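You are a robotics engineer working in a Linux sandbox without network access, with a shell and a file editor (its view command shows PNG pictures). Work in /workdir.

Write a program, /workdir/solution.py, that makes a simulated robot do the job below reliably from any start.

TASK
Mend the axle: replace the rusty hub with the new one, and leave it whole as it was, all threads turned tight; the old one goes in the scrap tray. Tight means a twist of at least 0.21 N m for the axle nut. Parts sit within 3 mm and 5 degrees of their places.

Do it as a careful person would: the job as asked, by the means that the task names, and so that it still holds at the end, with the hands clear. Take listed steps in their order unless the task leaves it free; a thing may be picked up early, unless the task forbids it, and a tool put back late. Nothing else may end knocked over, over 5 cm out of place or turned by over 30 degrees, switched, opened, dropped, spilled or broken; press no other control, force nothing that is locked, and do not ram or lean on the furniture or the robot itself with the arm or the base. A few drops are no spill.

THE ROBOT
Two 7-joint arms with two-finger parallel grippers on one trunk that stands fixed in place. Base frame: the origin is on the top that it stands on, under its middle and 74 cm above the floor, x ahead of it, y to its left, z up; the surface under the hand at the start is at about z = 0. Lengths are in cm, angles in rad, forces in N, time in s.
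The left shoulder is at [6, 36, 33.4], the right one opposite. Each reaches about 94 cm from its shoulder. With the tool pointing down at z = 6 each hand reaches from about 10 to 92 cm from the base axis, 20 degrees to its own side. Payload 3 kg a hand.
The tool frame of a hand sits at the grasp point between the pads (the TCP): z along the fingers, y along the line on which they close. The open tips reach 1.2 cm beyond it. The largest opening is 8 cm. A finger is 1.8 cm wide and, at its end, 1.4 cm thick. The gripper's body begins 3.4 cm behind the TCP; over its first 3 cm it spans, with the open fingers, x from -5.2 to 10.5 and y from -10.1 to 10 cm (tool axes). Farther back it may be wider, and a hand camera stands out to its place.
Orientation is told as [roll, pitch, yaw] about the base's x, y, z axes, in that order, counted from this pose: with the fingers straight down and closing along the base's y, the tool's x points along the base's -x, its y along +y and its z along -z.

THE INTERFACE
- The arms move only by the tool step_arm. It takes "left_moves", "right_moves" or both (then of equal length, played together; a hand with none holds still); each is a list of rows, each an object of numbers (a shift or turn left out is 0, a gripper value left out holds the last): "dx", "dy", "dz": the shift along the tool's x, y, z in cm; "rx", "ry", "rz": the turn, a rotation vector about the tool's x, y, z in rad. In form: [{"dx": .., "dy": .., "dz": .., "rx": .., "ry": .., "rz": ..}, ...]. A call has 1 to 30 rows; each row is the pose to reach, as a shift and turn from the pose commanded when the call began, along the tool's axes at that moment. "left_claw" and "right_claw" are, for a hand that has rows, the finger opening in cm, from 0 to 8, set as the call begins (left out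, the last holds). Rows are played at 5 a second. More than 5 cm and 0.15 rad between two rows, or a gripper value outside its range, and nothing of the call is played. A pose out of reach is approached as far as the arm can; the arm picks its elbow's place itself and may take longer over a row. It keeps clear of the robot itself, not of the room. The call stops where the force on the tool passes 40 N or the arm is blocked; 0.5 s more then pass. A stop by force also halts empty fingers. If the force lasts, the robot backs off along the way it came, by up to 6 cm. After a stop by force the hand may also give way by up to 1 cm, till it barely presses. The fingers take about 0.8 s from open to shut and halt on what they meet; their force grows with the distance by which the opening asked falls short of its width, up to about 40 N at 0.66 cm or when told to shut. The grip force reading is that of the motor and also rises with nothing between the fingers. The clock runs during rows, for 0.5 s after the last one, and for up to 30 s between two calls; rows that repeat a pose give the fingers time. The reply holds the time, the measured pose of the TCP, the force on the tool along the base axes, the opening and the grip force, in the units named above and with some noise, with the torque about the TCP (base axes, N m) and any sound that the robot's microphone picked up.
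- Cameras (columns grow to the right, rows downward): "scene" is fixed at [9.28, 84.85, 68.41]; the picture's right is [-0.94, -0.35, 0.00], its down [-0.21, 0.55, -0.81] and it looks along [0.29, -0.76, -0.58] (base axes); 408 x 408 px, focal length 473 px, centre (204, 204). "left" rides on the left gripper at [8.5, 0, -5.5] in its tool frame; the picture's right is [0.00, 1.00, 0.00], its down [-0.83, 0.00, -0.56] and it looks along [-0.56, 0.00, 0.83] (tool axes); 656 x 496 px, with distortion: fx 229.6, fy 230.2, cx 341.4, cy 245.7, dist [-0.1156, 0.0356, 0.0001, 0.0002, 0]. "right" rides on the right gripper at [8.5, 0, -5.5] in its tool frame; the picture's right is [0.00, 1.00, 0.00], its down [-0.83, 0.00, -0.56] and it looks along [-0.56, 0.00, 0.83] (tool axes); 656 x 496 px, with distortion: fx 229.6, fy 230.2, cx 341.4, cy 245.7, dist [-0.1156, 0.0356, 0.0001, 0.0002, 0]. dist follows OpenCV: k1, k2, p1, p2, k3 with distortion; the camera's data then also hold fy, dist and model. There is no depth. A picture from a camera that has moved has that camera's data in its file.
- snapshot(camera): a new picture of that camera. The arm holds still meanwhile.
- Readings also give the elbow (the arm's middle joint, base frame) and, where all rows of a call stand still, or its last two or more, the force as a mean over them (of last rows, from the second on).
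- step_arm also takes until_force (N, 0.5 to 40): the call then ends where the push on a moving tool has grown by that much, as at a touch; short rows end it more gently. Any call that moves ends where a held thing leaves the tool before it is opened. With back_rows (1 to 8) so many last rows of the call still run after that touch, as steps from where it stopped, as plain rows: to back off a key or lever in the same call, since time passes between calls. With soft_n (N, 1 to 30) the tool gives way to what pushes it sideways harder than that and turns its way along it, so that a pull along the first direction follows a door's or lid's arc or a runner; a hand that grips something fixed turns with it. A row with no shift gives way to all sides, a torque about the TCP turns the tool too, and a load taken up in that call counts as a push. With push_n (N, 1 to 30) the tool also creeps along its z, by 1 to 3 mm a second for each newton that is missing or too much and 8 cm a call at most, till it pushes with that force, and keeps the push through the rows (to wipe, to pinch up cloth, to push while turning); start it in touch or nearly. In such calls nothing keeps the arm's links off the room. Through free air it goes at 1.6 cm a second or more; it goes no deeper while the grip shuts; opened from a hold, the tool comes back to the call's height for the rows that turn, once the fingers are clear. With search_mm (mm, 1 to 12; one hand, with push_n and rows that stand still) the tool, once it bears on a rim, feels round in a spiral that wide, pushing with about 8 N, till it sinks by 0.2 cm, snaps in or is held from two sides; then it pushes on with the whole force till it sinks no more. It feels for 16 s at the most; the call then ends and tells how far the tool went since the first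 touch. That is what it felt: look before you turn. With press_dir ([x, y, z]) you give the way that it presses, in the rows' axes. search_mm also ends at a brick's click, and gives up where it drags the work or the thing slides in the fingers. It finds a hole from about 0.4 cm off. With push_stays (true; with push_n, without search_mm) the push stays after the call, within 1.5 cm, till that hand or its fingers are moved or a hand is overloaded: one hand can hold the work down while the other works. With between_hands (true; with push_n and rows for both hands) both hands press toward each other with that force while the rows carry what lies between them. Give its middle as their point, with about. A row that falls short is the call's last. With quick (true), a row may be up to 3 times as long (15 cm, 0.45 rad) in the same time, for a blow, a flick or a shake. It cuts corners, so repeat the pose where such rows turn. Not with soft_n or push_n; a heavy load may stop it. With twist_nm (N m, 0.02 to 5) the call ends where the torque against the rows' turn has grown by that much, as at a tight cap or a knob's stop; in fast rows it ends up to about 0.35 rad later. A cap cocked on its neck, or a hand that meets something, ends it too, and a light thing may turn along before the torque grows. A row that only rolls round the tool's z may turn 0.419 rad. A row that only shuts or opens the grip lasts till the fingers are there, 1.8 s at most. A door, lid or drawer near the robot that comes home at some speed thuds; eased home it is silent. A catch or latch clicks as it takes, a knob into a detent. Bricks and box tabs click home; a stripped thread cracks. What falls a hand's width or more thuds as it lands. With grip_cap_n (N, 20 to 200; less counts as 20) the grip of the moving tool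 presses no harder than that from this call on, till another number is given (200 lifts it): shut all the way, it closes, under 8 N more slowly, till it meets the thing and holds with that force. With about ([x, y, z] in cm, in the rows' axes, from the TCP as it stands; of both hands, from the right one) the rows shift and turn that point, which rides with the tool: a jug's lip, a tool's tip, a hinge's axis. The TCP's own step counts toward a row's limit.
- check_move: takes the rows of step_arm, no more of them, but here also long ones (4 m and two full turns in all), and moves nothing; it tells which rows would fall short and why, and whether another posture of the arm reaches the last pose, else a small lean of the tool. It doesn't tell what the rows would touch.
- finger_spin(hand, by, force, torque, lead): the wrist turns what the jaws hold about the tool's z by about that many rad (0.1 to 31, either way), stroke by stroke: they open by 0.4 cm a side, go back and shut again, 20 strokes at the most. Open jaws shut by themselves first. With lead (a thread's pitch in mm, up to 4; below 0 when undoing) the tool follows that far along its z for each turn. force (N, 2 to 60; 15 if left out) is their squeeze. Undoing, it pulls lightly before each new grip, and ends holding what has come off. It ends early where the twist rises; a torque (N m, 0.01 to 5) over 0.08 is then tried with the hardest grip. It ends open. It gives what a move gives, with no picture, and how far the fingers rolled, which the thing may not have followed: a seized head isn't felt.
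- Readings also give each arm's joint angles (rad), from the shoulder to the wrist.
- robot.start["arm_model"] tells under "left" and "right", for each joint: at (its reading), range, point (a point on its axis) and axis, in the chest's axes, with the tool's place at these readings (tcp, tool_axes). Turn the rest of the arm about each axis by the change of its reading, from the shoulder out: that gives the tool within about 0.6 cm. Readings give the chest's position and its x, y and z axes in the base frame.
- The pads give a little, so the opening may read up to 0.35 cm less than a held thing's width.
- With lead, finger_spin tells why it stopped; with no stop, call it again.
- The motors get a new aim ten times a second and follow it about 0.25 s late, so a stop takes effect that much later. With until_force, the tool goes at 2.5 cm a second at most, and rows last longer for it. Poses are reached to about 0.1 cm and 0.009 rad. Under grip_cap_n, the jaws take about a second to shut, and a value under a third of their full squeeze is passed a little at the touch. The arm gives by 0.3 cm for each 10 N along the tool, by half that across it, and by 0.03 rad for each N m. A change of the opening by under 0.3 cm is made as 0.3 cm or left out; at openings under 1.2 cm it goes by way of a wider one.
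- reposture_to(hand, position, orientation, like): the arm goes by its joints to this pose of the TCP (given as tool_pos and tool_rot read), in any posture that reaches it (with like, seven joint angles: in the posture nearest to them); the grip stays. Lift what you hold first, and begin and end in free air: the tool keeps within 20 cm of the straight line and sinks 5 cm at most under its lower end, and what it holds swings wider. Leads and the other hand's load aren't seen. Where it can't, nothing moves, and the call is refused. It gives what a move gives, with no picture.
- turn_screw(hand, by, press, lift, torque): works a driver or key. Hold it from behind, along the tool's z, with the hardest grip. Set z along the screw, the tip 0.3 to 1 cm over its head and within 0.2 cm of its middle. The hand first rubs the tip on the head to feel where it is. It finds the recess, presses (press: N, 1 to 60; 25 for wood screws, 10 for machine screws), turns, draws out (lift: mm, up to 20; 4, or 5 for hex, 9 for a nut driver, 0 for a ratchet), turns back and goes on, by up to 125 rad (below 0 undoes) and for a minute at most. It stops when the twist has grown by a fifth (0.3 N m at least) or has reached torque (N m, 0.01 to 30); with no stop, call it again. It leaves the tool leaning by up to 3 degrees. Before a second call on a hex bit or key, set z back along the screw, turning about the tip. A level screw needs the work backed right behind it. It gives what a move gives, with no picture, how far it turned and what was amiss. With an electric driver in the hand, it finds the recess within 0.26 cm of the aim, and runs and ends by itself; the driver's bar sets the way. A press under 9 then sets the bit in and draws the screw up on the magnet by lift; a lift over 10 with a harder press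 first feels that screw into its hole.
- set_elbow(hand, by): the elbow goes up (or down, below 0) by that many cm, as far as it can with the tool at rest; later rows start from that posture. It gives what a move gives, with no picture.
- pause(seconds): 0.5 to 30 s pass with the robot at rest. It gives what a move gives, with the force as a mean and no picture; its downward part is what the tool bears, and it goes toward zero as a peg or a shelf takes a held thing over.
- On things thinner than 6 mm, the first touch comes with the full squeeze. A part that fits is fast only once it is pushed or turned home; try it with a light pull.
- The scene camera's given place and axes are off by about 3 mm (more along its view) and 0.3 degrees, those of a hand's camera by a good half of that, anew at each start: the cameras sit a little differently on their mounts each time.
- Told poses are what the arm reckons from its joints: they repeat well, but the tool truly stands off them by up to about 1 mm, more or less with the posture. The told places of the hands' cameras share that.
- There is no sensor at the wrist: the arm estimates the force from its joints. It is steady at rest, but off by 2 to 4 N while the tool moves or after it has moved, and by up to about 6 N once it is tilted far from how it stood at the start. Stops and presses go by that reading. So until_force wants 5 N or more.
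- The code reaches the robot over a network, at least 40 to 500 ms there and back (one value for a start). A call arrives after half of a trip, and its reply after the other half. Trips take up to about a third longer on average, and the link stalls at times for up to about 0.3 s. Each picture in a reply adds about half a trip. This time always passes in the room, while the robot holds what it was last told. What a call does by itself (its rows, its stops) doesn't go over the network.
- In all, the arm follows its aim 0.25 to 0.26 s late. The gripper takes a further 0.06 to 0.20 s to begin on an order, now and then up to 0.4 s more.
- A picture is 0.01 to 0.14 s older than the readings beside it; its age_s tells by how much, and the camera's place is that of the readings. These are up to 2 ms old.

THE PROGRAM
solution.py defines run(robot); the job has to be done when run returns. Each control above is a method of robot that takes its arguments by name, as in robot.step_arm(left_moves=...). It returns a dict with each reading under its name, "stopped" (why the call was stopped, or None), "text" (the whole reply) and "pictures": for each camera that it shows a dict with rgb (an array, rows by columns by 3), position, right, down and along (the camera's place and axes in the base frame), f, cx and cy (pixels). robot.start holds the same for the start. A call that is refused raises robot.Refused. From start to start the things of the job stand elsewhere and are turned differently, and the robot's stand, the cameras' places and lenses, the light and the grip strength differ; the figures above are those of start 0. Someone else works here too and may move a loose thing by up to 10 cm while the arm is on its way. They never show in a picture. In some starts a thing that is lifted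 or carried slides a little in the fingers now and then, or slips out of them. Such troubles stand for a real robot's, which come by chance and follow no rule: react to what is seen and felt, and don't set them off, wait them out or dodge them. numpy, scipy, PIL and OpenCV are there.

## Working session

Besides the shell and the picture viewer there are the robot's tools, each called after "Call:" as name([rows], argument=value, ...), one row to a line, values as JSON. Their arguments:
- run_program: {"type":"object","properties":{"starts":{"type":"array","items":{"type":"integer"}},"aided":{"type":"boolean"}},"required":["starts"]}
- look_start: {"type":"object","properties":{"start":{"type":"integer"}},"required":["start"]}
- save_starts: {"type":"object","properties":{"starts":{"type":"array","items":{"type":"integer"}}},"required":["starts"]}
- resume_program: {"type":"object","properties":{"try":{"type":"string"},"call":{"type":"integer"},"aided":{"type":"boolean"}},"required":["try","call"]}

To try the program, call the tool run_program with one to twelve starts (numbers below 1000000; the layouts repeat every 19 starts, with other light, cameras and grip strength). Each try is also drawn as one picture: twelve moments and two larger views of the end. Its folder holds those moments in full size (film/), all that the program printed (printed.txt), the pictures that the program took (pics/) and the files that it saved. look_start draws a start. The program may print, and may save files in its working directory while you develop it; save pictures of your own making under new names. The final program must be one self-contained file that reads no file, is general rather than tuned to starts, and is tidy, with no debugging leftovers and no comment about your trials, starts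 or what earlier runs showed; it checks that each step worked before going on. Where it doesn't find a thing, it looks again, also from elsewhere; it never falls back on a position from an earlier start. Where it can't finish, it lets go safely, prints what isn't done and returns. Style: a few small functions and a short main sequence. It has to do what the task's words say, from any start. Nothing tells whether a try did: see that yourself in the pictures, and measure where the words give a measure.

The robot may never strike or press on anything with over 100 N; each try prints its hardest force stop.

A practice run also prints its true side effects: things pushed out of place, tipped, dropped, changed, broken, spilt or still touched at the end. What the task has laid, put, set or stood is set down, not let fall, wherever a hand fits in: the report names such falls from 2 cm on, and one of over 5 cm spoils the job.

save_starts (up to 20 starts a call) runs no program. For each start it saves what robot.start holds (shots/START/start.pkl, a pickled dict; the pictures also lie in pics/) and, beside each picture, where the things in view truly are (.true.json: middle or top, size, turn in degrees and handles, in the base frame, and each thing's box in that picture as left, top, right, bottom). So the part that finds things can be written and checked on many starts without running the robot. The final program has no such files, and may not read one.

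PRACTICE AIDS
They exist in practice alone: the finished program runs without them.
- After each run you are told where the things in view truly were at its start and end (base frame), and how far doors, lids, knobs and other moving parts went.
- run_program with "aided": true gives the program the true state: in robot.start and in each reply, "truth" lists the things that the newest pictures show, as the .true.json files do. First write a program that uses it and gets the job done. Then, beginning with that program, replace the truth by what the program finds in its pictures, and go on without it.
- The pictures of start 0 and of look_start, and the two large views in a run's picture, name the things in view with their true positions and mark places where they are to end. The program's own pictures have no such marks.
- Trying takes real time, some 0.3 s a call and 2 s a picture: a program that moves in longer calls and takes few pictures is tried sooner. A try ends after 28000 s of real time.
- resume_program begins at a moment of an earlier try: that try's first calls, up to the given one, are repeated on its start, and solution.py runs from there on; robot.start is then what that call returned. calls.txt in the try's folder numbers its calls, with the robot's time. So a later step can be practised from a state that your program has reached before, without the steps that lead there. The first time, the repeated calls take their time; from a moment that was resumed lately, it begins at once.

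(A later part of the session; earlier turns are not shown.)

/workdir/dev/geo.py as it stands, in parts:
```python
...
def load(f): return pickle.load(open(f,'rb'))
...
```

Call:
run_program(starts=[1,3,5,8,9,10,14,15,17,31], aided=true)

```text
start 1: the program ran to its end; ended at 41 s after 26 calls; force stops 0; side effects: none; picture: runs/017_start1/film.png
truly, at the start (base frame, cm): new hub middle [26.6, 41.8, 2.6], turned -60.0 degrees; dust cap middle [30.0, 9.0, 13.7], turned -90.0 degrees; rusty hub middle [30.0, 9.0, 8.8], turned -90.0 degrees; wheel hub leaflet middle [52.1, 39.7, 13.3], turned -86.0 degrees
truly, at the end (base frame, cm): new hub middle [26.6, 41.8, 2.6], turned -60.0 degrees; dust cap middle [30.0, 9.0, 13.7], turned -90.0 degrees; rusty hub middle [30.0, 9.0, 8.8], turned -90.0 degrees; wheel hub leaflet middle [52.1, 39.7, 13.3], turned -86.0 degrees; washer fluid pitcher middle [2.1, 55.0, 7.5], turned -85.0 degrees

start 3: the program ran to its end; ended at 40 s after 26 calls; force stops 0; side effects: none; picture: runs/017_start3/film.png
truly, at the start (base frame, cm): new hub middle [24.3, 32.6, 2.6], turned -122.0 degrees; dust cap middle [30.0, 9.0, 13.7], turned -90.0 degrees; rusty hub middle [30.0, 9.0, 8.8], turned -90.0 degrees; scrap tray top [41.4, -12.5, 0.4], turned -96.0 degrees; wheel hub leaflet middle [52.3, 32.8, 13.3], turned -85.0 degrees; scrap tray middle [41.4, -12.5, 1.8], turned -96.0 degrees; rust loosener can middle [63.0, -34.0, 11.0], turned -110.0 degrees
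truly, at the end (base frame, cm): new hub middle [24.3, 32.6, 2.6], turned -122.0 degrees; dust cap middle [30.0, 9.0, 13.7], turned -90.0 degrees; rusty hub middle [30.0, 9.0, 8.8], turned -90.0 degrees; scrap tray top [41.4, -12.5, 0.4], turned -96.0 degrees; wheel hub leaflet middle [52.3, 32.8, 13.3], turned -85.0 degrees; washer fluid pitcher middle [2.1, 55.0, 7.5], turned -85.0 degrees

start 5: the program ran to its end; ended at 36 s after 26 calls; force stops 0; side effects: none; picture: runs/017_start5/film.png
truly, at the start (base frame, cm): new hub middle [44.6, 18.3, 2.6], turned -105.0 degrees; dust cap middle [27.6, 6.4, 13.7], turned -135.0 degrees; rusty hub middle [27.6, 6.4, 8.8], turned -135.0 degrees; scrap tray top [24.2, -17.2, 0.4], turned -100.0 degrees; wheel hub leaflet middle [63.6, 4.7, 13.3], turned -133.0 degrees; washer fluid pitcher middle [40.3, 58.7, 7.5], turned -130.0 degrees
truly, at the end (base frame, cm): new hub middle [44.6, 18.3, 2.6], turned -105.0 degrees; dust cap middle [27.6, 6.4, 13.7], turned -135.0 degrees; rusty hub middle [27.6, 6.4, 8.8], turned -135.0 degrees; scrap tray top [24.2, -17.2, 0.4], turned -100.0 degrees; wheel hub leaflet middle [63.6, 4.7, 13.3], turned -133.0 degrees; rust loosener can middle [20.5, -47.4, 11.0], turned -155.0 degrees; washer fluid pitcher middle [40.3, 58.7, 7.5], turned -130.0 degrees; brake cleaner can middle [14.9, -54.4, 9.8], turned -123.0 degrees; scrap tray middle [24.2, -17.2, 1.8], turned -100.0 degrees

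start 8: the program ran to its end; ended at 36 s after 26 calls; force stops 0; side effects: none; picture: runs/017_start8/film.png
truly, at the start (base frame, cm): new hub middle [17.5, 20.6, 2.6], turned 36.0 degrees; dust cap middle [35.0, 14.0, 13.7], turned -90.0 degrees; rusty hub middle [35.0, 14.0, 8.8], turned -90.0 degrees; wheel hub leaflet middle [61.5, 40.9, 13.3], turned -83.0 degrees; rust loosener can middle [68.0, -29.0, 11.0], turned -110.0 degrees
truly, at the end (base frame, cm): new hub middle [17.5, 20.6, 2.6], turned 36.0 degrees; dust cap middle [35.0, 14.0, 13.7], turned -90.0 degrees; rusty hub middle [35.0, 14.0, 8.8], turned -90.0 degrees; scrap tray top [32.5, -15.8, 0.4], turned -91.0 degrees; scrap tray middle [32.5, -15.8, 1.8], turned -91.0 degrees; washer fluid pitcher middle [7.1, 60.0, 7.5], turned -85.0 degrees

start 9: the program ran to its end; ended at 38 s after 26 calls; force stops 0; side effects: none; picture: runs/017_start9/film.png
truly, at the start (base frame, cm): new hub middle [33.5, 40.9, 2.6], turned 100.0 degrees; dust cap middle [30.0, 19.0, 13.7], turned -90.0 degrees; rusty hub middle [30.0, 19.0, 8.8], turned -90.0 degrees; scrap tray top [19.9, -10.1, 0.4], turned -121.0 degrees; wheel hub leaflet middle [56.3, 30.8, 13.3], turned -89.0 degrees; rust loosener can middle [63.0, -24.0, 11.0], turned -110.0 degrees
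truly, at the end (base frame, cm): new hub middle [33.5, 40.9, 2.6], turned 100.0 degrees; dust cap middle [30.0, 19.0, 13.7], turned -90.0 degrees; rusty hub middle [30.0, 19.0, 8.8], turned -90.0 degrees; wheel hub leaflet middle [56.3, 30.8, 13.3], turned -89.0 degrees; washer fluid pitcher middle [2.1, 65.0, 7.5], turned -85.0 degrees

start 10: the program ran to its end; ended at 41 s after 26 calls; force stops 0; side effects: none; picture: runs/017_start10/film.png
truly, at the start (base frame, cm): new hub middle [15.7, 11.3, 2.6], turned 114.0 degrees; dust cap middle [35.0, 4.0, 13.7], turned -90.0 degrees; rusty hub middle [35.0, 4.0, 8.8], turned -90.0 degrees; scrap tray top [27.1, -25.7, 0.4], turned -72.0 degrees; rust loosener can middle [68.0, -39.0, 11.0], turned -110.0 degrees; brake cleaner can middle [69.0, -48.0, 9.8], turned -78.0 degrees; wheel hub leaflet middle [53.1, 39.7, 13.3], turned -76.0 degrees; oil bottle middle [68.0, -69.0, 11.2], turned -82.0 degrees
truly, at the end (base frame, cm): new hub middle [15.7, 11.3, 2.6], turned 114.0 degrees; scrap tray middle [27.1, -25.7, 1.8], turned -72.0 degrees; washer fluid pitcher middle [7.2, 52.3, 7.5], turned -81.0 degrees

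start 14: the program ran to its end; ended at 38 s after 26 calls; force stops 0; side effects: none; picture: runs/017_start14/film.png
truly, at the start (base frame, cm): new hub middle [38.1, 27.4, 2.6], turned 88.0 degrees; dust cap middle [35.0, 9.0, 13.7], turned -90.0 degrees; rusty hub middle [35.0, 9.0, 8.8], turned -90.0 degrees; wheel hub leaflet middle [57.0, 28.6, 13.3], turned -91.0 degrees; rust loosener can middle [68.0, -34.0, 11.0], turned -110.0 degrees; brake cleaner can middle [69.0, -43.0, 9.8], turned -78.0 degrees
truly, at the end (base frame, cm): new hub middle [38.1, 27.4, 2.6], turned 88.0 degrees; dust cap middle [35.0, 9.0, 13.7], turned -90.0 degrees; rusty hub middle [35.0, 9.0, 8.8], turned -90.0 degrees; wheel hub leaflet middle [57.0, 28.6, 13.3], turned -91.0 degrees

start 15: the program ran to its end; ended at 50 s after 26 calls; force stops 0; side effects: none; picture: runs/017_start15/film.png
truly, at the start (base frame, cm): new hub middle [29.9, 24.9, 2.6], turned 113.0 degrees; dust cap middle [35.0, 4.0, 13.7], turned -90.0 degrees; rusty hub middle [35.0, 4.0, 8.8], turned -90.0 degrees; scrap tray top [41.9, -22.8, 0.4], turned -127.0 degrees; rust loosener can middle [68.0, -39.0, 11.0], turned -110.0 degrees; wheel hub leaflet middle [54.7, 22.3, 13.3], turned -93.0 degrees; brake cleaner can middle [69.0, -48.0, 9.8], turned -78.0 degrees; oil bottle middle [68.0, -69.0, 11.2], turned -82.0 degrees
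truly, at the end (base frame, cm): new hub middle [29.9, 24.9, 2.6], turned 113.0 degrees; dust cap middle [35.0, 4.0, 13.7], turned -90.0 degrees; rusty hub middle [35.0, 4.0, 8.8], turned -90.0 degrees; scrap tray top [41.9, -22.8, 0.4], turned -127.0 degrees; wheel hub leaflet middle [54.7, 22.3, 13.3], turned -93.0 degrees

start 17: the program ran to its end; ended at 44 s after 26 calls; force stops 0; side effects: none; picture: runs/017_start17/film.png
truly, at the start (base frame, cm): new hub middle [25.5, 31.3, 2.6], turned -37.0 degrees; dust cap middle [35.0, 4.0, 13.7], turned -90.0 degrees; rusty hub middle [35.0, 4.0, 8.8], turned -90.0 degrees; scrap tray top [48.2, -14.6, 0.4], turned -129.0 degrees; rust loosener can middle [68.0, -39.0, 11.0], turned -110.0 degrees; brake cleaner can middle [69.0, -48.0, 9.8], turned -78.0 degrees; wheel hub leaflet middle [59.6, 24.0, 13.3], turned -96.0 degrees; oil bottle middle [68.0, -69.0, 11.2], turned -82.0 degrees
truly, at the end (base frame, cm): new hub middle [25.5, 31.3, 2.6], turned -37.0 degrees; scrap tray top [48.2, -14.6, 0.4], turned -129.0 degrees; washer fluid pitcher middle [7.2, 52.3, 7.5], turned -81.0 degrees; wheel hub leaflet middle [59.6, 24.0, 13.3], turned -96.0 degrees

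start 31: the program ran to its end; ended at 44 s after 26 calls; force stops 0; side effects: none; picture: runs/017_start31/film.png
truly, at the start (base frame, cm): new hub middle [38.2, 48.4, 2.6], turned 155.0 degrees; dust cap middle [35.0, 14.0, 13.7], turned -90.0 degrees; rusty hub middle [35.0, 14.0, 8.8], turned -90.0 degrees; scrap tray top [22.5, -9.5, 0.4], turned -84.0 degrees; wheel hub leaflet middle [60.0, 42.1, 13.3], turned -92.0 degrees
truly, at the end (base frame, cm): new hub middle [38.2, 48.4, 2.6], turned 155.0 degrees; dust cap middle [35.0, 14.0, 13.7], turned -90.0 degrees; rusty hub middle [35.0, 14.0, 8.8], turned -90.0 degrees; scrap tray top [22.5, -9.5, 0.4], turned -84.0 degrees; wheel hub leaflet middle [60.0, 42.1, 13.3], turned -92.0 degrees
```

```bash
cd /workdir; ls; ls dev runs; cat dev/base.py; cat dev/e12.py; cat dev/geo.py; cat dev/mont.py; nproc; free -g
```

```text
dev
pics
runs
shots
solution.py
start0
dev:
base.py
e1.py
e10.py
e11.py
e12.py
e2.py
e3.py
e4.py
e5.py
e6.py
e7.py
e8.py
e9.py
geo.py
mont.py

runs:
003_start0
004_start0
005_start0
006_start0
007_start0
008_start0
009_start0
010_start0
011_start0
012_start10
012_start11
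012_start12
012_start13
012_start14
012_start2
012_start3
012_start4
012_start5
012_start6
012_start7
012_start8
013_start7
014_start19
014_start21
014_start23
014_start25
014_start26
014_start33
014_start35
014_start7
015_start0
016_start37
017_start1
017_start10
017_start14
017_start15
017_start17
017_start3
017_start31
017_start5
017_start8
017_start9
import numpy as np, pickle, cv2
from scipy.spatial.transform import Rotation as Rot
WATCH = ("nut", "spacer", "cap", "hub")
DOWN = np.diag([-1.0, 1.0, -1.0])
def frame(yaw, pitch=0.0, roll=0.0):
    return Rot.from_euler("xyz", [roll, pitch, yaw]).as_matrix() @ DOWN
class Arm:
    def __init__(s, robot, side):
        s.robot, s.side, s.last = robot, side, robot.start
        s.n = 0
    def get(s, k): return s.last[f"{s.side}_{k}"]
    @property
    def pos(s): return np.array(s.get("tool_pos"))
    @property
    def R(s):
        r = s.get("tool_rot"); return frame(r[2], r[1], r[0])
    def show(s, tag):
        r = s.last
        print(f"{tag:10s} t={r['time']:.1f}", s.get("tool_pos"), s.get("tool_rot"), "F", s.get("wrist_force"), "T", s.get("ft_torque"), "op", s.get("opening"), s.get("gripper_force"), "q7", s.get("joint angles")[6], (r["stopped"] or "")[:70])
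        ex = [l for l in r["text"].split("\n") if not l.startswith(("left_", "right_", "time", "chest", "left joints", "right joints", "stop"))]
        if ex: print("      ", ex)
    def rows(s, rows, claw=None, tag="rows", **kw):
        a = {f"{s.side}_moves": rows}
        if claw is not None: a[f"{s.side}_claw"] = claw
        s.last = s.robot.step_arm(**a, **kw); s.show(tag); return s.last
    def go(s, p, R=None, claw=None, step=4.0, hold=0, tag="go", **kw):
        R0 = s.R; R = R0 if R is None else R
        d = R0.T @ (np.array(p, float) - s.pos); w = Rot.from_matrix(R0.T @ R).as_rotvec()
        n = int(max(1, np.ceil(np.linalg.norm(d) / step), np.ceil(np.linalg.norm(w) / 0.14)))
        n = min(n, 30 - hold)
        rows = [dict(zip(("dx", "dy", "dz", "rx", "ry", "rz"), map(float, np.r_[d, w] * min(1, (i + 1) / n)))) for i in range(n + hold)]
        return s.rows(rows, claw, tag, **kw)
    def grip(s, w, **kw): return s.rows([{}], w, "grip", **kw)
    def snap(s, name, cam=None):
        cam = cam or s.side
        r = s.robot.snapshot(camera=cam)
        p = r["pictures"][cam]
        pickle.dump(dict(pic=p, truth=r.get("truth"), pos=r.get(f"{s.side}_tool_pos"), rot=r.get(f"{s.side}_tool_rot")), open(name + ".pkl", "wb"))
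        cv2.imwrite(name + ".png", p["rgb"][..., ::-1])
        s.truth = r.get("truth")
        if s.truth:
            print("   truth:", [(t["name"], t.get("centre", t.get("top")), t["yaw"], t.get("tilt")) for t in (s.truth["things"] if isinstance(s.truth, dict) else s.truth) if any(k in t["name"] for k in WATCH) and "leaf" not in t["name"]])
        return p
LOG=[]
class A2:
    def __init__(s,robot,side):
        s.robot,s.side=robot,side; r=robot.start; s.last=r
        s.p=np.array(r[side+"_tool_pos"]); q=r[side+"_tool_rot"]; s.R=frame(q[2],q[1],q[0])
    def go(s,p,R,claw=None,hold=1,step=4):
        d=s.R.T@(np.array(p,float)-s.p); w=Rot.from_matrix(s.R.T@R).as_rotvec()
        n=int(max(1,np.ceil(np.linalg.norm(d)/step),np.ceil(np.linalg.norm(w)/.14)))
        rows=[dict(zip(("dx","dy","dz","rx","ry","rz"),map(float,np.r_[d,w]*min(1,(i+1)/n)))) for i in range(n+hold)]
        a={s.side+"_moves":rows}
        if claw is not None: a[s.side+"_claw"]=claw
        r=s.last=s.robot.step_arm(**a); s.p,s.R=np.array(p,float),R
        q=r[s.side+"_tool_rot"]; e=Rot.from_matrix(frame(q[2],q[1],q[0])@R.T).as_rotvec()
        ex=[l for l in r["text"].split("\n") if "out of reach" in l or "stopped" in l]
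        LOG.append(f"{s.side} {np.round(p,1)} err {np.round(np.array(r[s.side+'_tool_pos'])-s.p,2)} {e.round(3)} q {r[s.side+'_joint angles']} {ex}")
        if ex: print(LOG[-1]); s.p=np.array(r[s.side+"_tool_pos"]); s.R=frame(q[2],q[1],q[0])
    def snap(s,name):
        r=s.robot.snapshot(camera=s.side); DATA[name]=dict(pic=r["pictures"][s.side],truth=r["truth"],tcp=s.last[s.side+"_tool_pos"],rot=s.last[s.side+"_tool_rot"])
DATA={}
def run(robot):
    L=A2(robot,"left"); Rr=A2(robot,"right")
    T={t["name"]:t for t in robot.start["truth"]}
    c=np.array(T["rusty hub"]["centre"])*[1,1,0]; h=np.array(T["new hub"]["centre"])*[1,1,0]
    Rr.go([32,-60,48],frame(-.7))
    for i,(p,y) in enumerate([((48,45,36),.2),((50,20,36),-.3),((42,-8,36),-.8),((26,5,36),-1.),((30,30,36),-.2)]):
        L.go(p,frame(y,.6)); L.snap(f"s{i}")
    a=np.arctan2(c[1]-36,c[0]-6)
    L.go(c+[0,0,30],frame(a,.5))
    for i,(dy,lean,z) in enumerate([(0,.55,22),(1.2,0,21),(0,0,21),(-1.0,0,21),(-2.0,0,21)]):
        L.go(c+[0,0,z],frame(a+dy,lean)); L.snap(f"c{i}")
    L.go(c+[0,0,24],frame(a,.55)); a=np.arctan2(h[1]-36,h[0]-6)
    y=a if np.hypot(h[0]-6,h[1]-36)<28 else a-.8
    L.go(h+[0,0,24],frame(y,.55)); L.go(h+[0,0,12],frame(y,.55)); L.snap("h0")
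    pickle.dump(DATA,open("data.pkl","wb")); open("log.txt","w").write("\n".join(LOG))
import numpy as np, pickle, cv2
from scipy.spatial.transform import Rotation as Rot
def load(f): return pickle.load(open(f,'rb'))
def project(p, X, corr=None):
    A=np.array([p['right'],p['down'],p['along']]); c=(np.asarray(X,float)-p['position'])@A.T
    if corr is not None: c=Rot.from_rotvec(corr[3:]).apply(c.reshape(-1,3)).reshape(c.shape)+corr[:3]
    x,y=c[...,0]/c[...,2],c[...,1]/c[...,2]; k1,k2,p1,p2,k3=p['dist']; r2=x*x+y*y; g=1+k1*r2+k2*r2**2+k3*r2**3
    return np.stack([p['f']*(x*g+2*p1*x*y+p2*(r2+2*x*x))+p['cx'], p['fy']*(y*g+p1*(r2+2*y*y)+2*p2*x*y)+p['cy']],-1)
def circ(c,r,z,n=90):
    a=np.linspace(0,2*np.pi,n,endpoint=False); return np.c_[c[0]+r*np.cos(a),c[1]+r*np.sin(a),np.full(n,z)]
def ray(p,uv):
    K=np.array([[p['f'],0,p['cx']],[0,p['fy'],p['cy']],[0,0,1]])
    n=cv2.undistortPointsIter(np.array(uv,float).reshape(-1,1,2),K,p['dist'],None,None,(3,50,1e-9)).reshape(-1,2)
    return np.c_[n,np.ones(len(n))]@np.array([p['right'],p['down'],p['along']])
def zoom(p,box,sc,pts=(),gain=1.0,grid=True):
    im=p['rgb'][box[1]:box[3],box[0]:box[2],::-1]; im=(255*(im/255.)**gain).astype(np.uint8)
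    im=cv2.resize(im,None,fx=sc,fy=sc,interpolation=cv2.INTER_CUBIC)
    for uv in pts:
        for u,v in uv: cv2.circle(im,(int(((u-box[0]+.5)*sc-.5)*16),int(((v-box[1]+.5)*sc-.5)*16)),14,(0,255,0),-1,cv2.LINE_AA,4)
    if grid:
        for v in range((box[1]//10+1)*10,box[3],10):
            y=int((v-box[1]+.5)*sc); cv2.line(im,(0,y),(8,y),(255,255,0),1); cv2.putText(im,str(v),(10,y+4),0,0.35,(255,255,0),1)
        for u in range((box[0]//10+1)*10,box[2],10):
            x=int((u-box[0]+.5)*sc); cv2.line(im,(x,0),(x,8),(255,255,0),1)
            if u%20==0: cv2.putText(im,str(u),(x-10,20),0,0.35,(255,255,0),1)
    return im
from scipy.ndimage import map_coordinates, gaussian_filter
from scipy.optimize import least_squares
def edges(p,c,r,z,corr,reach=3,n=120):
    """strongest edge near each point of a circle"""
    if 'sm' not in p: p['sm']=cv2.GaussianBlur(np.sqrt(p['rgb'].astype(np.float32)),(0,0),0.8)
    uv=project(p,circ(c,r,z,n),corr); t=np.roll(uv,-1,0)-np.roll(uv,1,0); nn=np.c_[t[:,1],-t[:,0]]; nn/=np.linalg.norm(nn,axis=1)[:,None]
    s=np.arange(-reach-.5,reach+.51,.25); P=uv[:,None]+s[None,:,None]*nn[:,None]
    v=np.stack([map_coordinates(p['sm'][...,k],[P[...,1],P[...,0]],order=3,mode='nearest') for k in range(3)],-1)
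    g=np.linalg.norm(v[:,4:]-v[:,:-4],axis=2); k=g.argmax(1); ok=(k>0)&(k<g.shape[1]-1)&(g.max(1)>0.35)&(uv[:,1]<400)&(uv[:,1]>3)
    return ok, uv+s[2:-2][k][:,None]*nn, nn
def fit(views,circles,fitcam=True,corr=np.zeros(6),reaches=(5,3,2,1.5,1.5)):
    """views: list of (pic, {circle name: centre, zoffset}); circles: name->(r,z)"""
    names=list(circles); x=np.r_[corr,np.array([circles[k] for k in names]).ravel()]; x0=x.copy()
    for reach in reaches:
        obs=[]
        for p,items in views:
            for k,c,dz in items:
                i=6+2*names.index(k); obs.append((p,i,c,dz,*edges(p,c,x[i],x[i+1]+dz,x[:6],reach)))
        def res(x):
            o=[(((project(p,circ(c,x[i],x[i+1]+dz,120),x[:6])-e)*nn).sum(1))[ok] for p,i,c,dz,ok,e,nn in obs]
            return np.concatenate(o+[(x[:6]-x0[:6])/(np.r_[[.17]*3,[.003]*3] if fitcam else 1e-5)])
        s=least_squares(res,x,loss='cauchy',f_scale=.4,x_scale=np.r_[[.1]*3,[.005]*3,[.1]*(len(x)-6)]); x=s.x
    print('cam',x[:6].round(4),'median res',np.median(abs(s.fun)).round(3))
    for j,k in enumerate(names): print('  ',k,x[6+2*j:8+2*j].round(3))
    return x
import sys, cv2, numpy as np
# usage: mont.py out cols scale x0,y0,x1,y1 files...
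out, cols, sc, box = sys.argv[1], int(sys.argv[2]), float(sys.argv[3]), list(map(int, sys.argv[4].split(',')))
ims = []
for f in sys.argv[5:]:
    im = cv2.imread(f)[box[1]:box[3], box[0]:box[2]]
    im = cv2.resize(im, None, fx=sc, fy=sc, interpolation=cv2.INTER_CUBIC if sc > 1 else cv2.INTER_AREA)
    cv2.putText(im, '/'.join(f.split('/')[-3:])[-28:], (3, 14), 0, 0.45, (0, 255, 0), 1)
    ims.append(im)
while len(ims) % cols: ims.append(np.zeros_like(ims[0]))
cv2.imwrite(out, np.vstack([np.hstack(ims[i:i + cols]) for i in range(0, len(ims), cols)]))
2
               total        used        free      shared  buff/cache   available
Mem:               3           0           3           0           0           3
Swap:              0           0           0
```

```bash
cd /workdir; cat > dev/dump.py <<'E'
import pickle,cv2,sys,glob,os
os.makedirs('v',exist_ok=True)
for d in glob.glob('runs/01[67]_*'):
    D=pickle.load(open(d+'/data.pkl','rb'))
    s=d.split('start')[1]
    for k,v in D.items(): cv2.imwrite(f'v/{s}_{k}.png',v['pic']['rgb'][...,::-1])
E
python3 dev/dump.py; python3 dev/mont.py v/m.png 3 1 0,0,656,496 v/1_s0.png v/1_s1.png v/1_s2.png v/1_s3.png v/1_s4.png v/1_h0.png; python3 -c "
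import pickle
D=pickle.load(open('runs/017_start1/data.pkl','rb'))
for t in D['s1']['truth']: print(t)
print({k:v for k,v in D['s1']['pic'].items() if k!='rgb'})"
```

```text
{'name': 'new hub', 'centre': [26.6, 41.8, 2.6], 'size': [12.2, 12.2, 5.2], 'yaw': -60.0, 'tilt': 0, 'foot_top_z': [0.0, 5.2]}
{'name': 'dust cap', 'centre': [30.0, 9.0, 13.7], 'size': [4.7, 4.7, 4.4], 'yaw': -90.0, 'tilt': 0, 'foot_top_z': [11.5, 15.9]}
{'name': 'rusty hub', 'centre': [30.0, 9.0, 8.8], 'size': [12.2, 12.2, 5.2], 'yaw': -90.0, 'tilt': 0, 'foot_top_z': [6.2, 11.4]}
{'name': 'scrap tray', 'top': [19.1, -15.2, 0.4], 'size': [17.6, 17.6], 'yaw': -118.0}
{'name': 'wheel hub leaflet', 'centre': [52.1, 39.7, 13.3], 'size': [42.0, 19.3, 26.5], 'yaw': -86.0, 'tilt': 0, 'foot_top_z': [0.0, 26.5]}
{'position': array([46.32, 21.17, 45.41]), 'right': array([ 0.2985,  0.9544, -0.001 ]), 'down': array([ 0.9543, -0.2985, -0.0063]), 'along': array([-0.0063,  0.001 , -1.    ]), 'f': 229.6, 'cx': 341.4, 'cy': 245.7, 'fy': 230.2, 'dist': array([-1.156e-01,  3.560e-02,  1.000e-04,  2.000e-04,  0.000e+00]), 'model': 'radial', 'age_s': 0.099}
```

View /workdir/v/m.png

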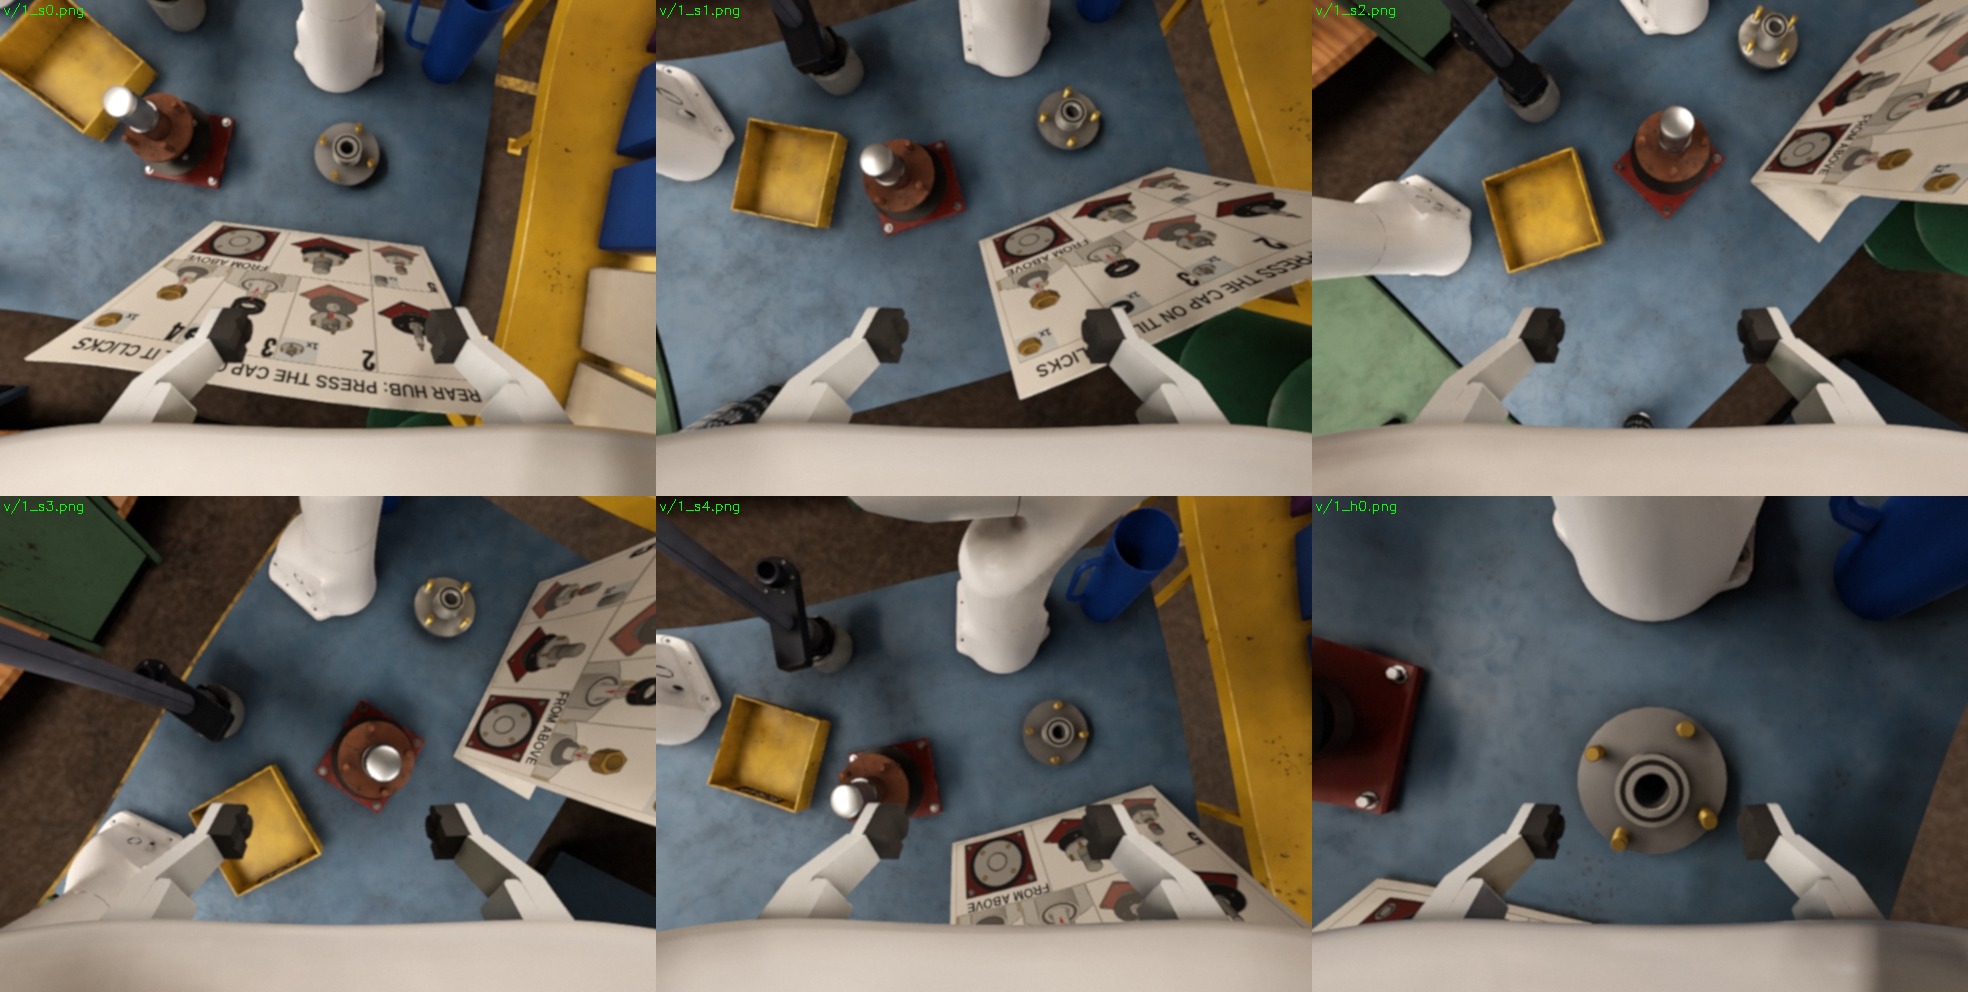

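```bash
cd /workdir; python3 dev/mont.py v/m.png 4 0.75 0,0,656,420 v/{3,5,8,9,10,14,15,17,31,37}_s1.png v/5_s2.png v/5_s3.png; python3 dev/mont.py v/m2.png 5 0.9 120,80,560,420 v/{3,5,8}_c{0,1,2,3,4}.png
```

```text
(no output)
```

View /workdir/v/m.png

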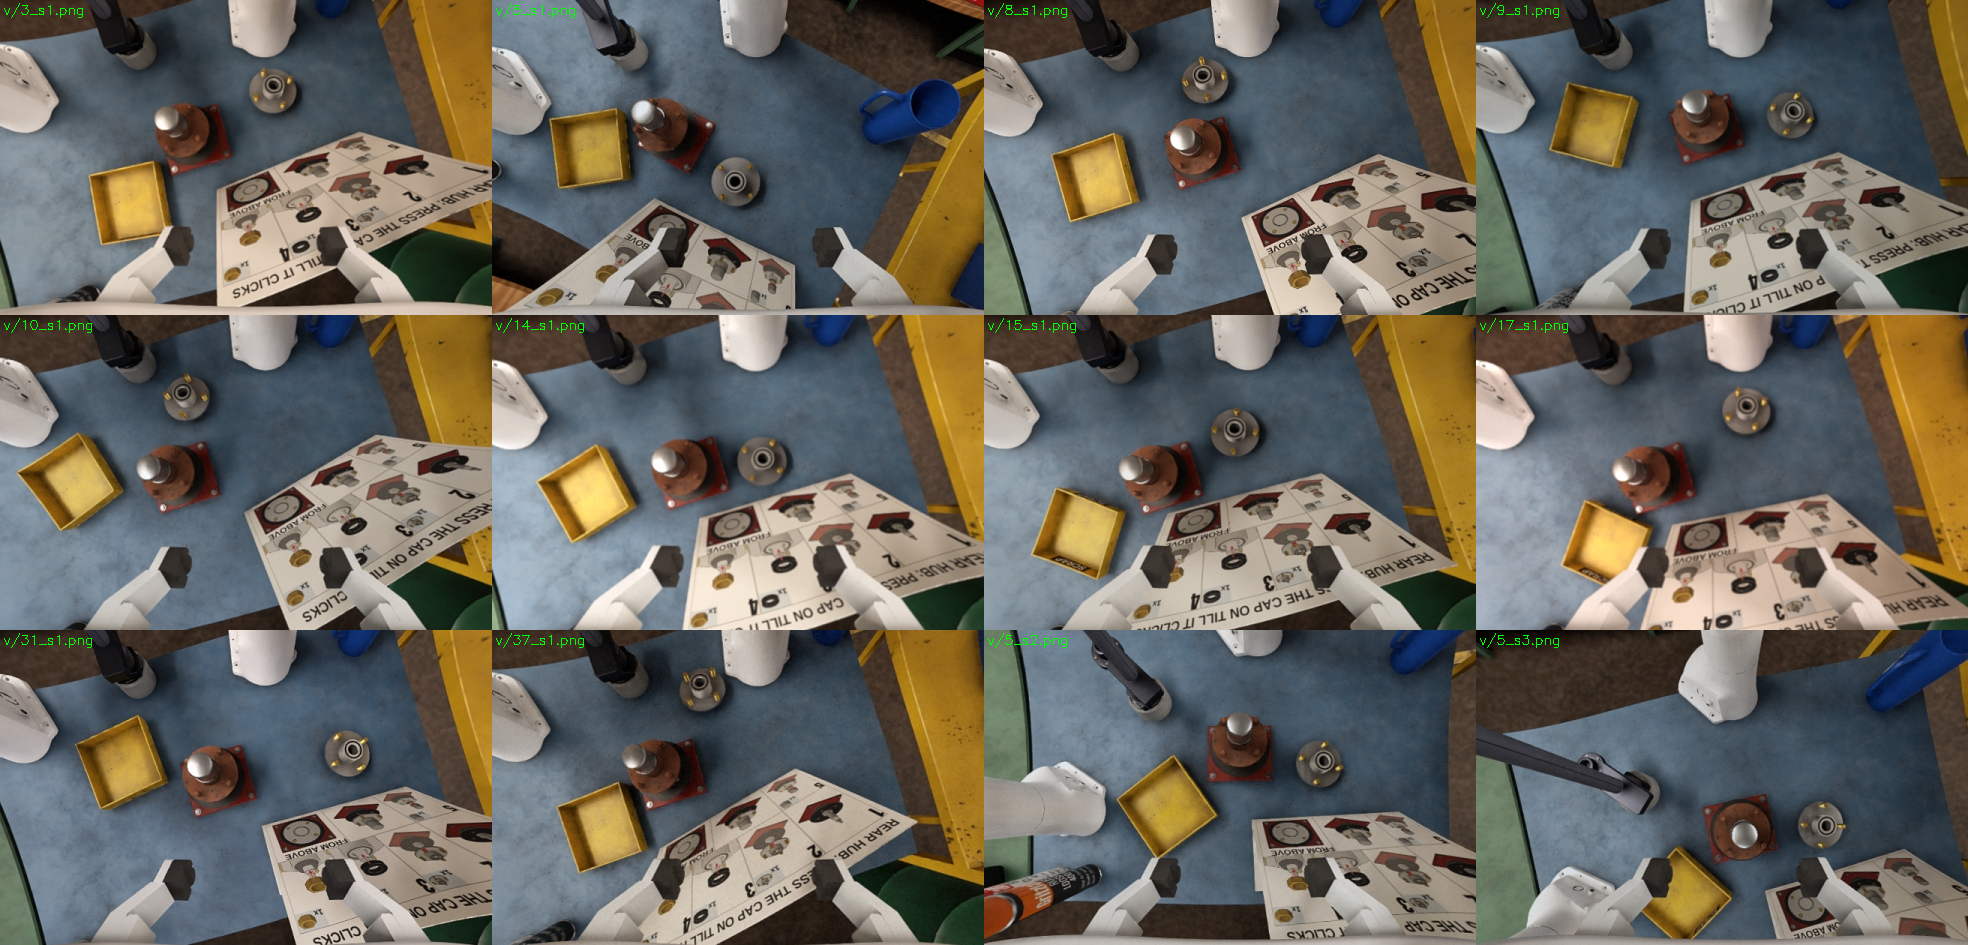

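View /workdir/v/m2.png

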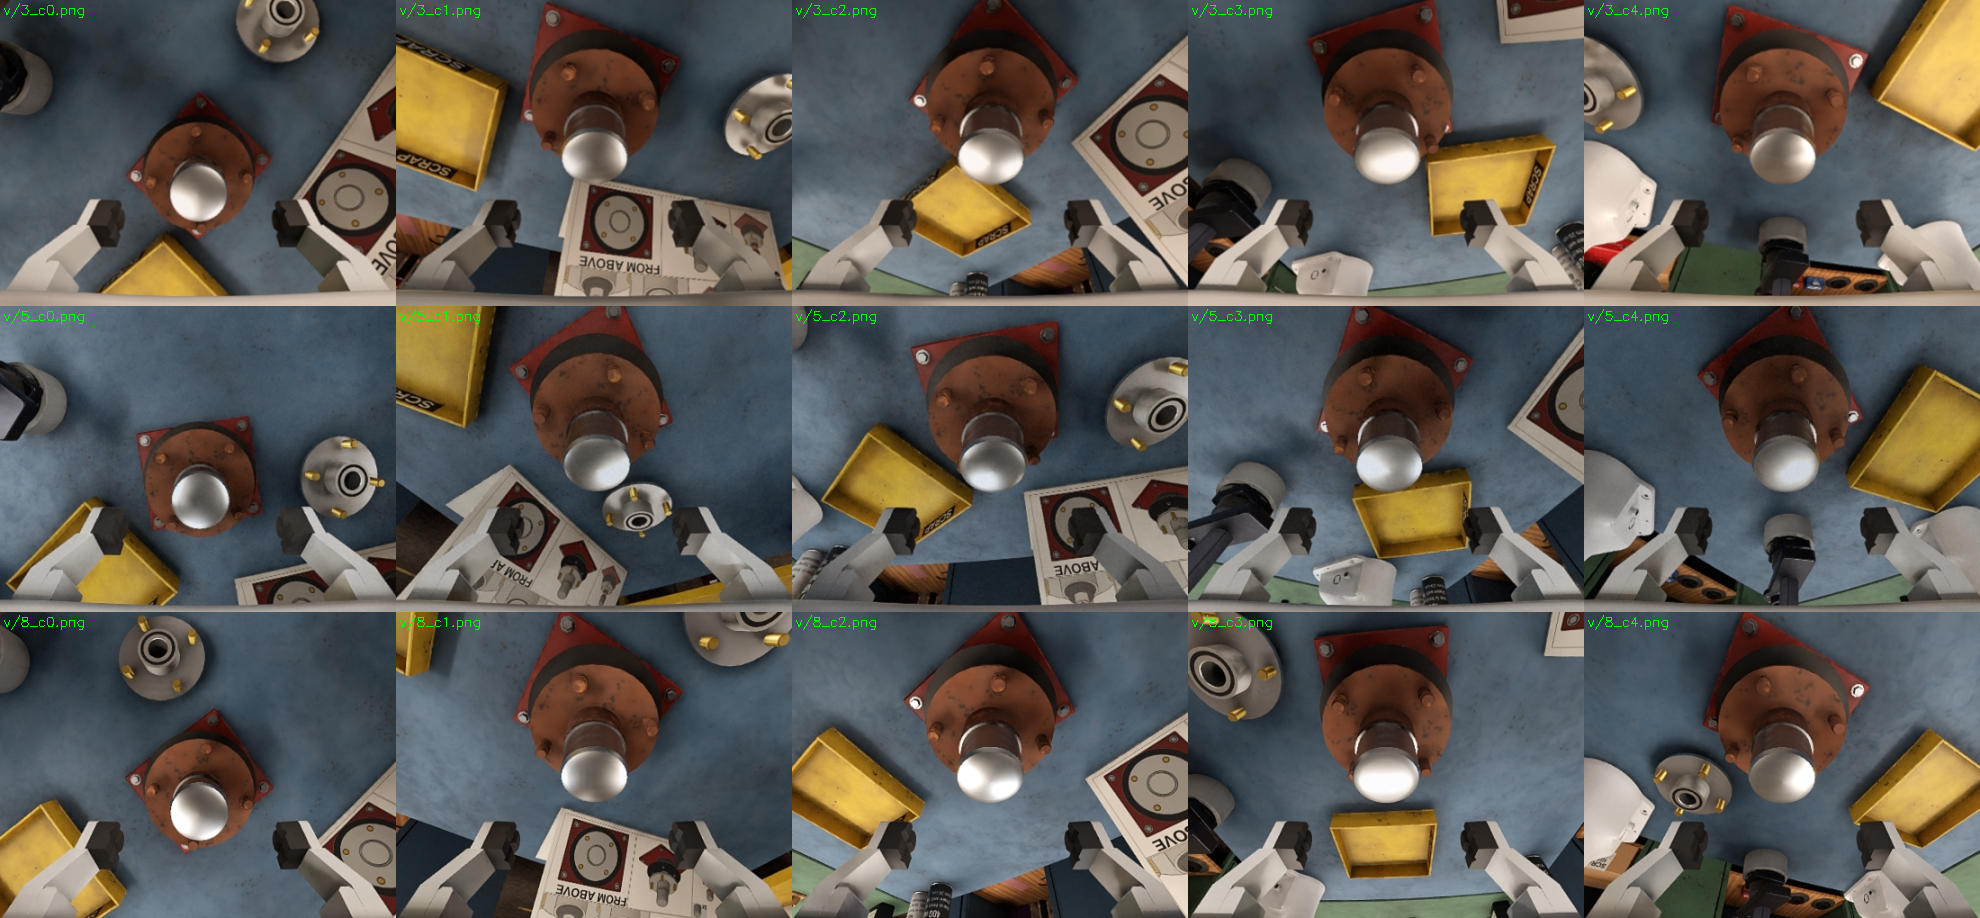

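```bash
cd /workdir; ls runs/003_start0 runs/007_start0 runs/008_start0 runs/010_start0 runs/011_start0 runs/014_start19| grep png | tr '\n' ' '; python3 dev/mont.py v/m.png 6 1.1 190,140,490,420 runs/003_start0/a[0-8].png runs/007_start0/[de][0-9].png
```

```text
a0.png a1.png a2.png a3.png a4.png a5.png a6.png a7.png a8.png film.png d0.png d1.png d2.png d3.png d4.png d5.png d6.png d7.png d8.png d9.png e0.png e1.png e2.png e3.png e4.png e5.png e6.png e7.png e8.png film.png f0.png f1.png f2.png f3.png f4.png f5.png f6.png f7.png f8.png f9.png film.png g0.png g1.png g2.png g3.png film.png h0.png h1.png h2.png h3.png h4.png h5.png h6.png h7.png h9.png film.png i0.35.png i0.52.png j0.35.png j0.52.png k0.png k1.png film.png 
```

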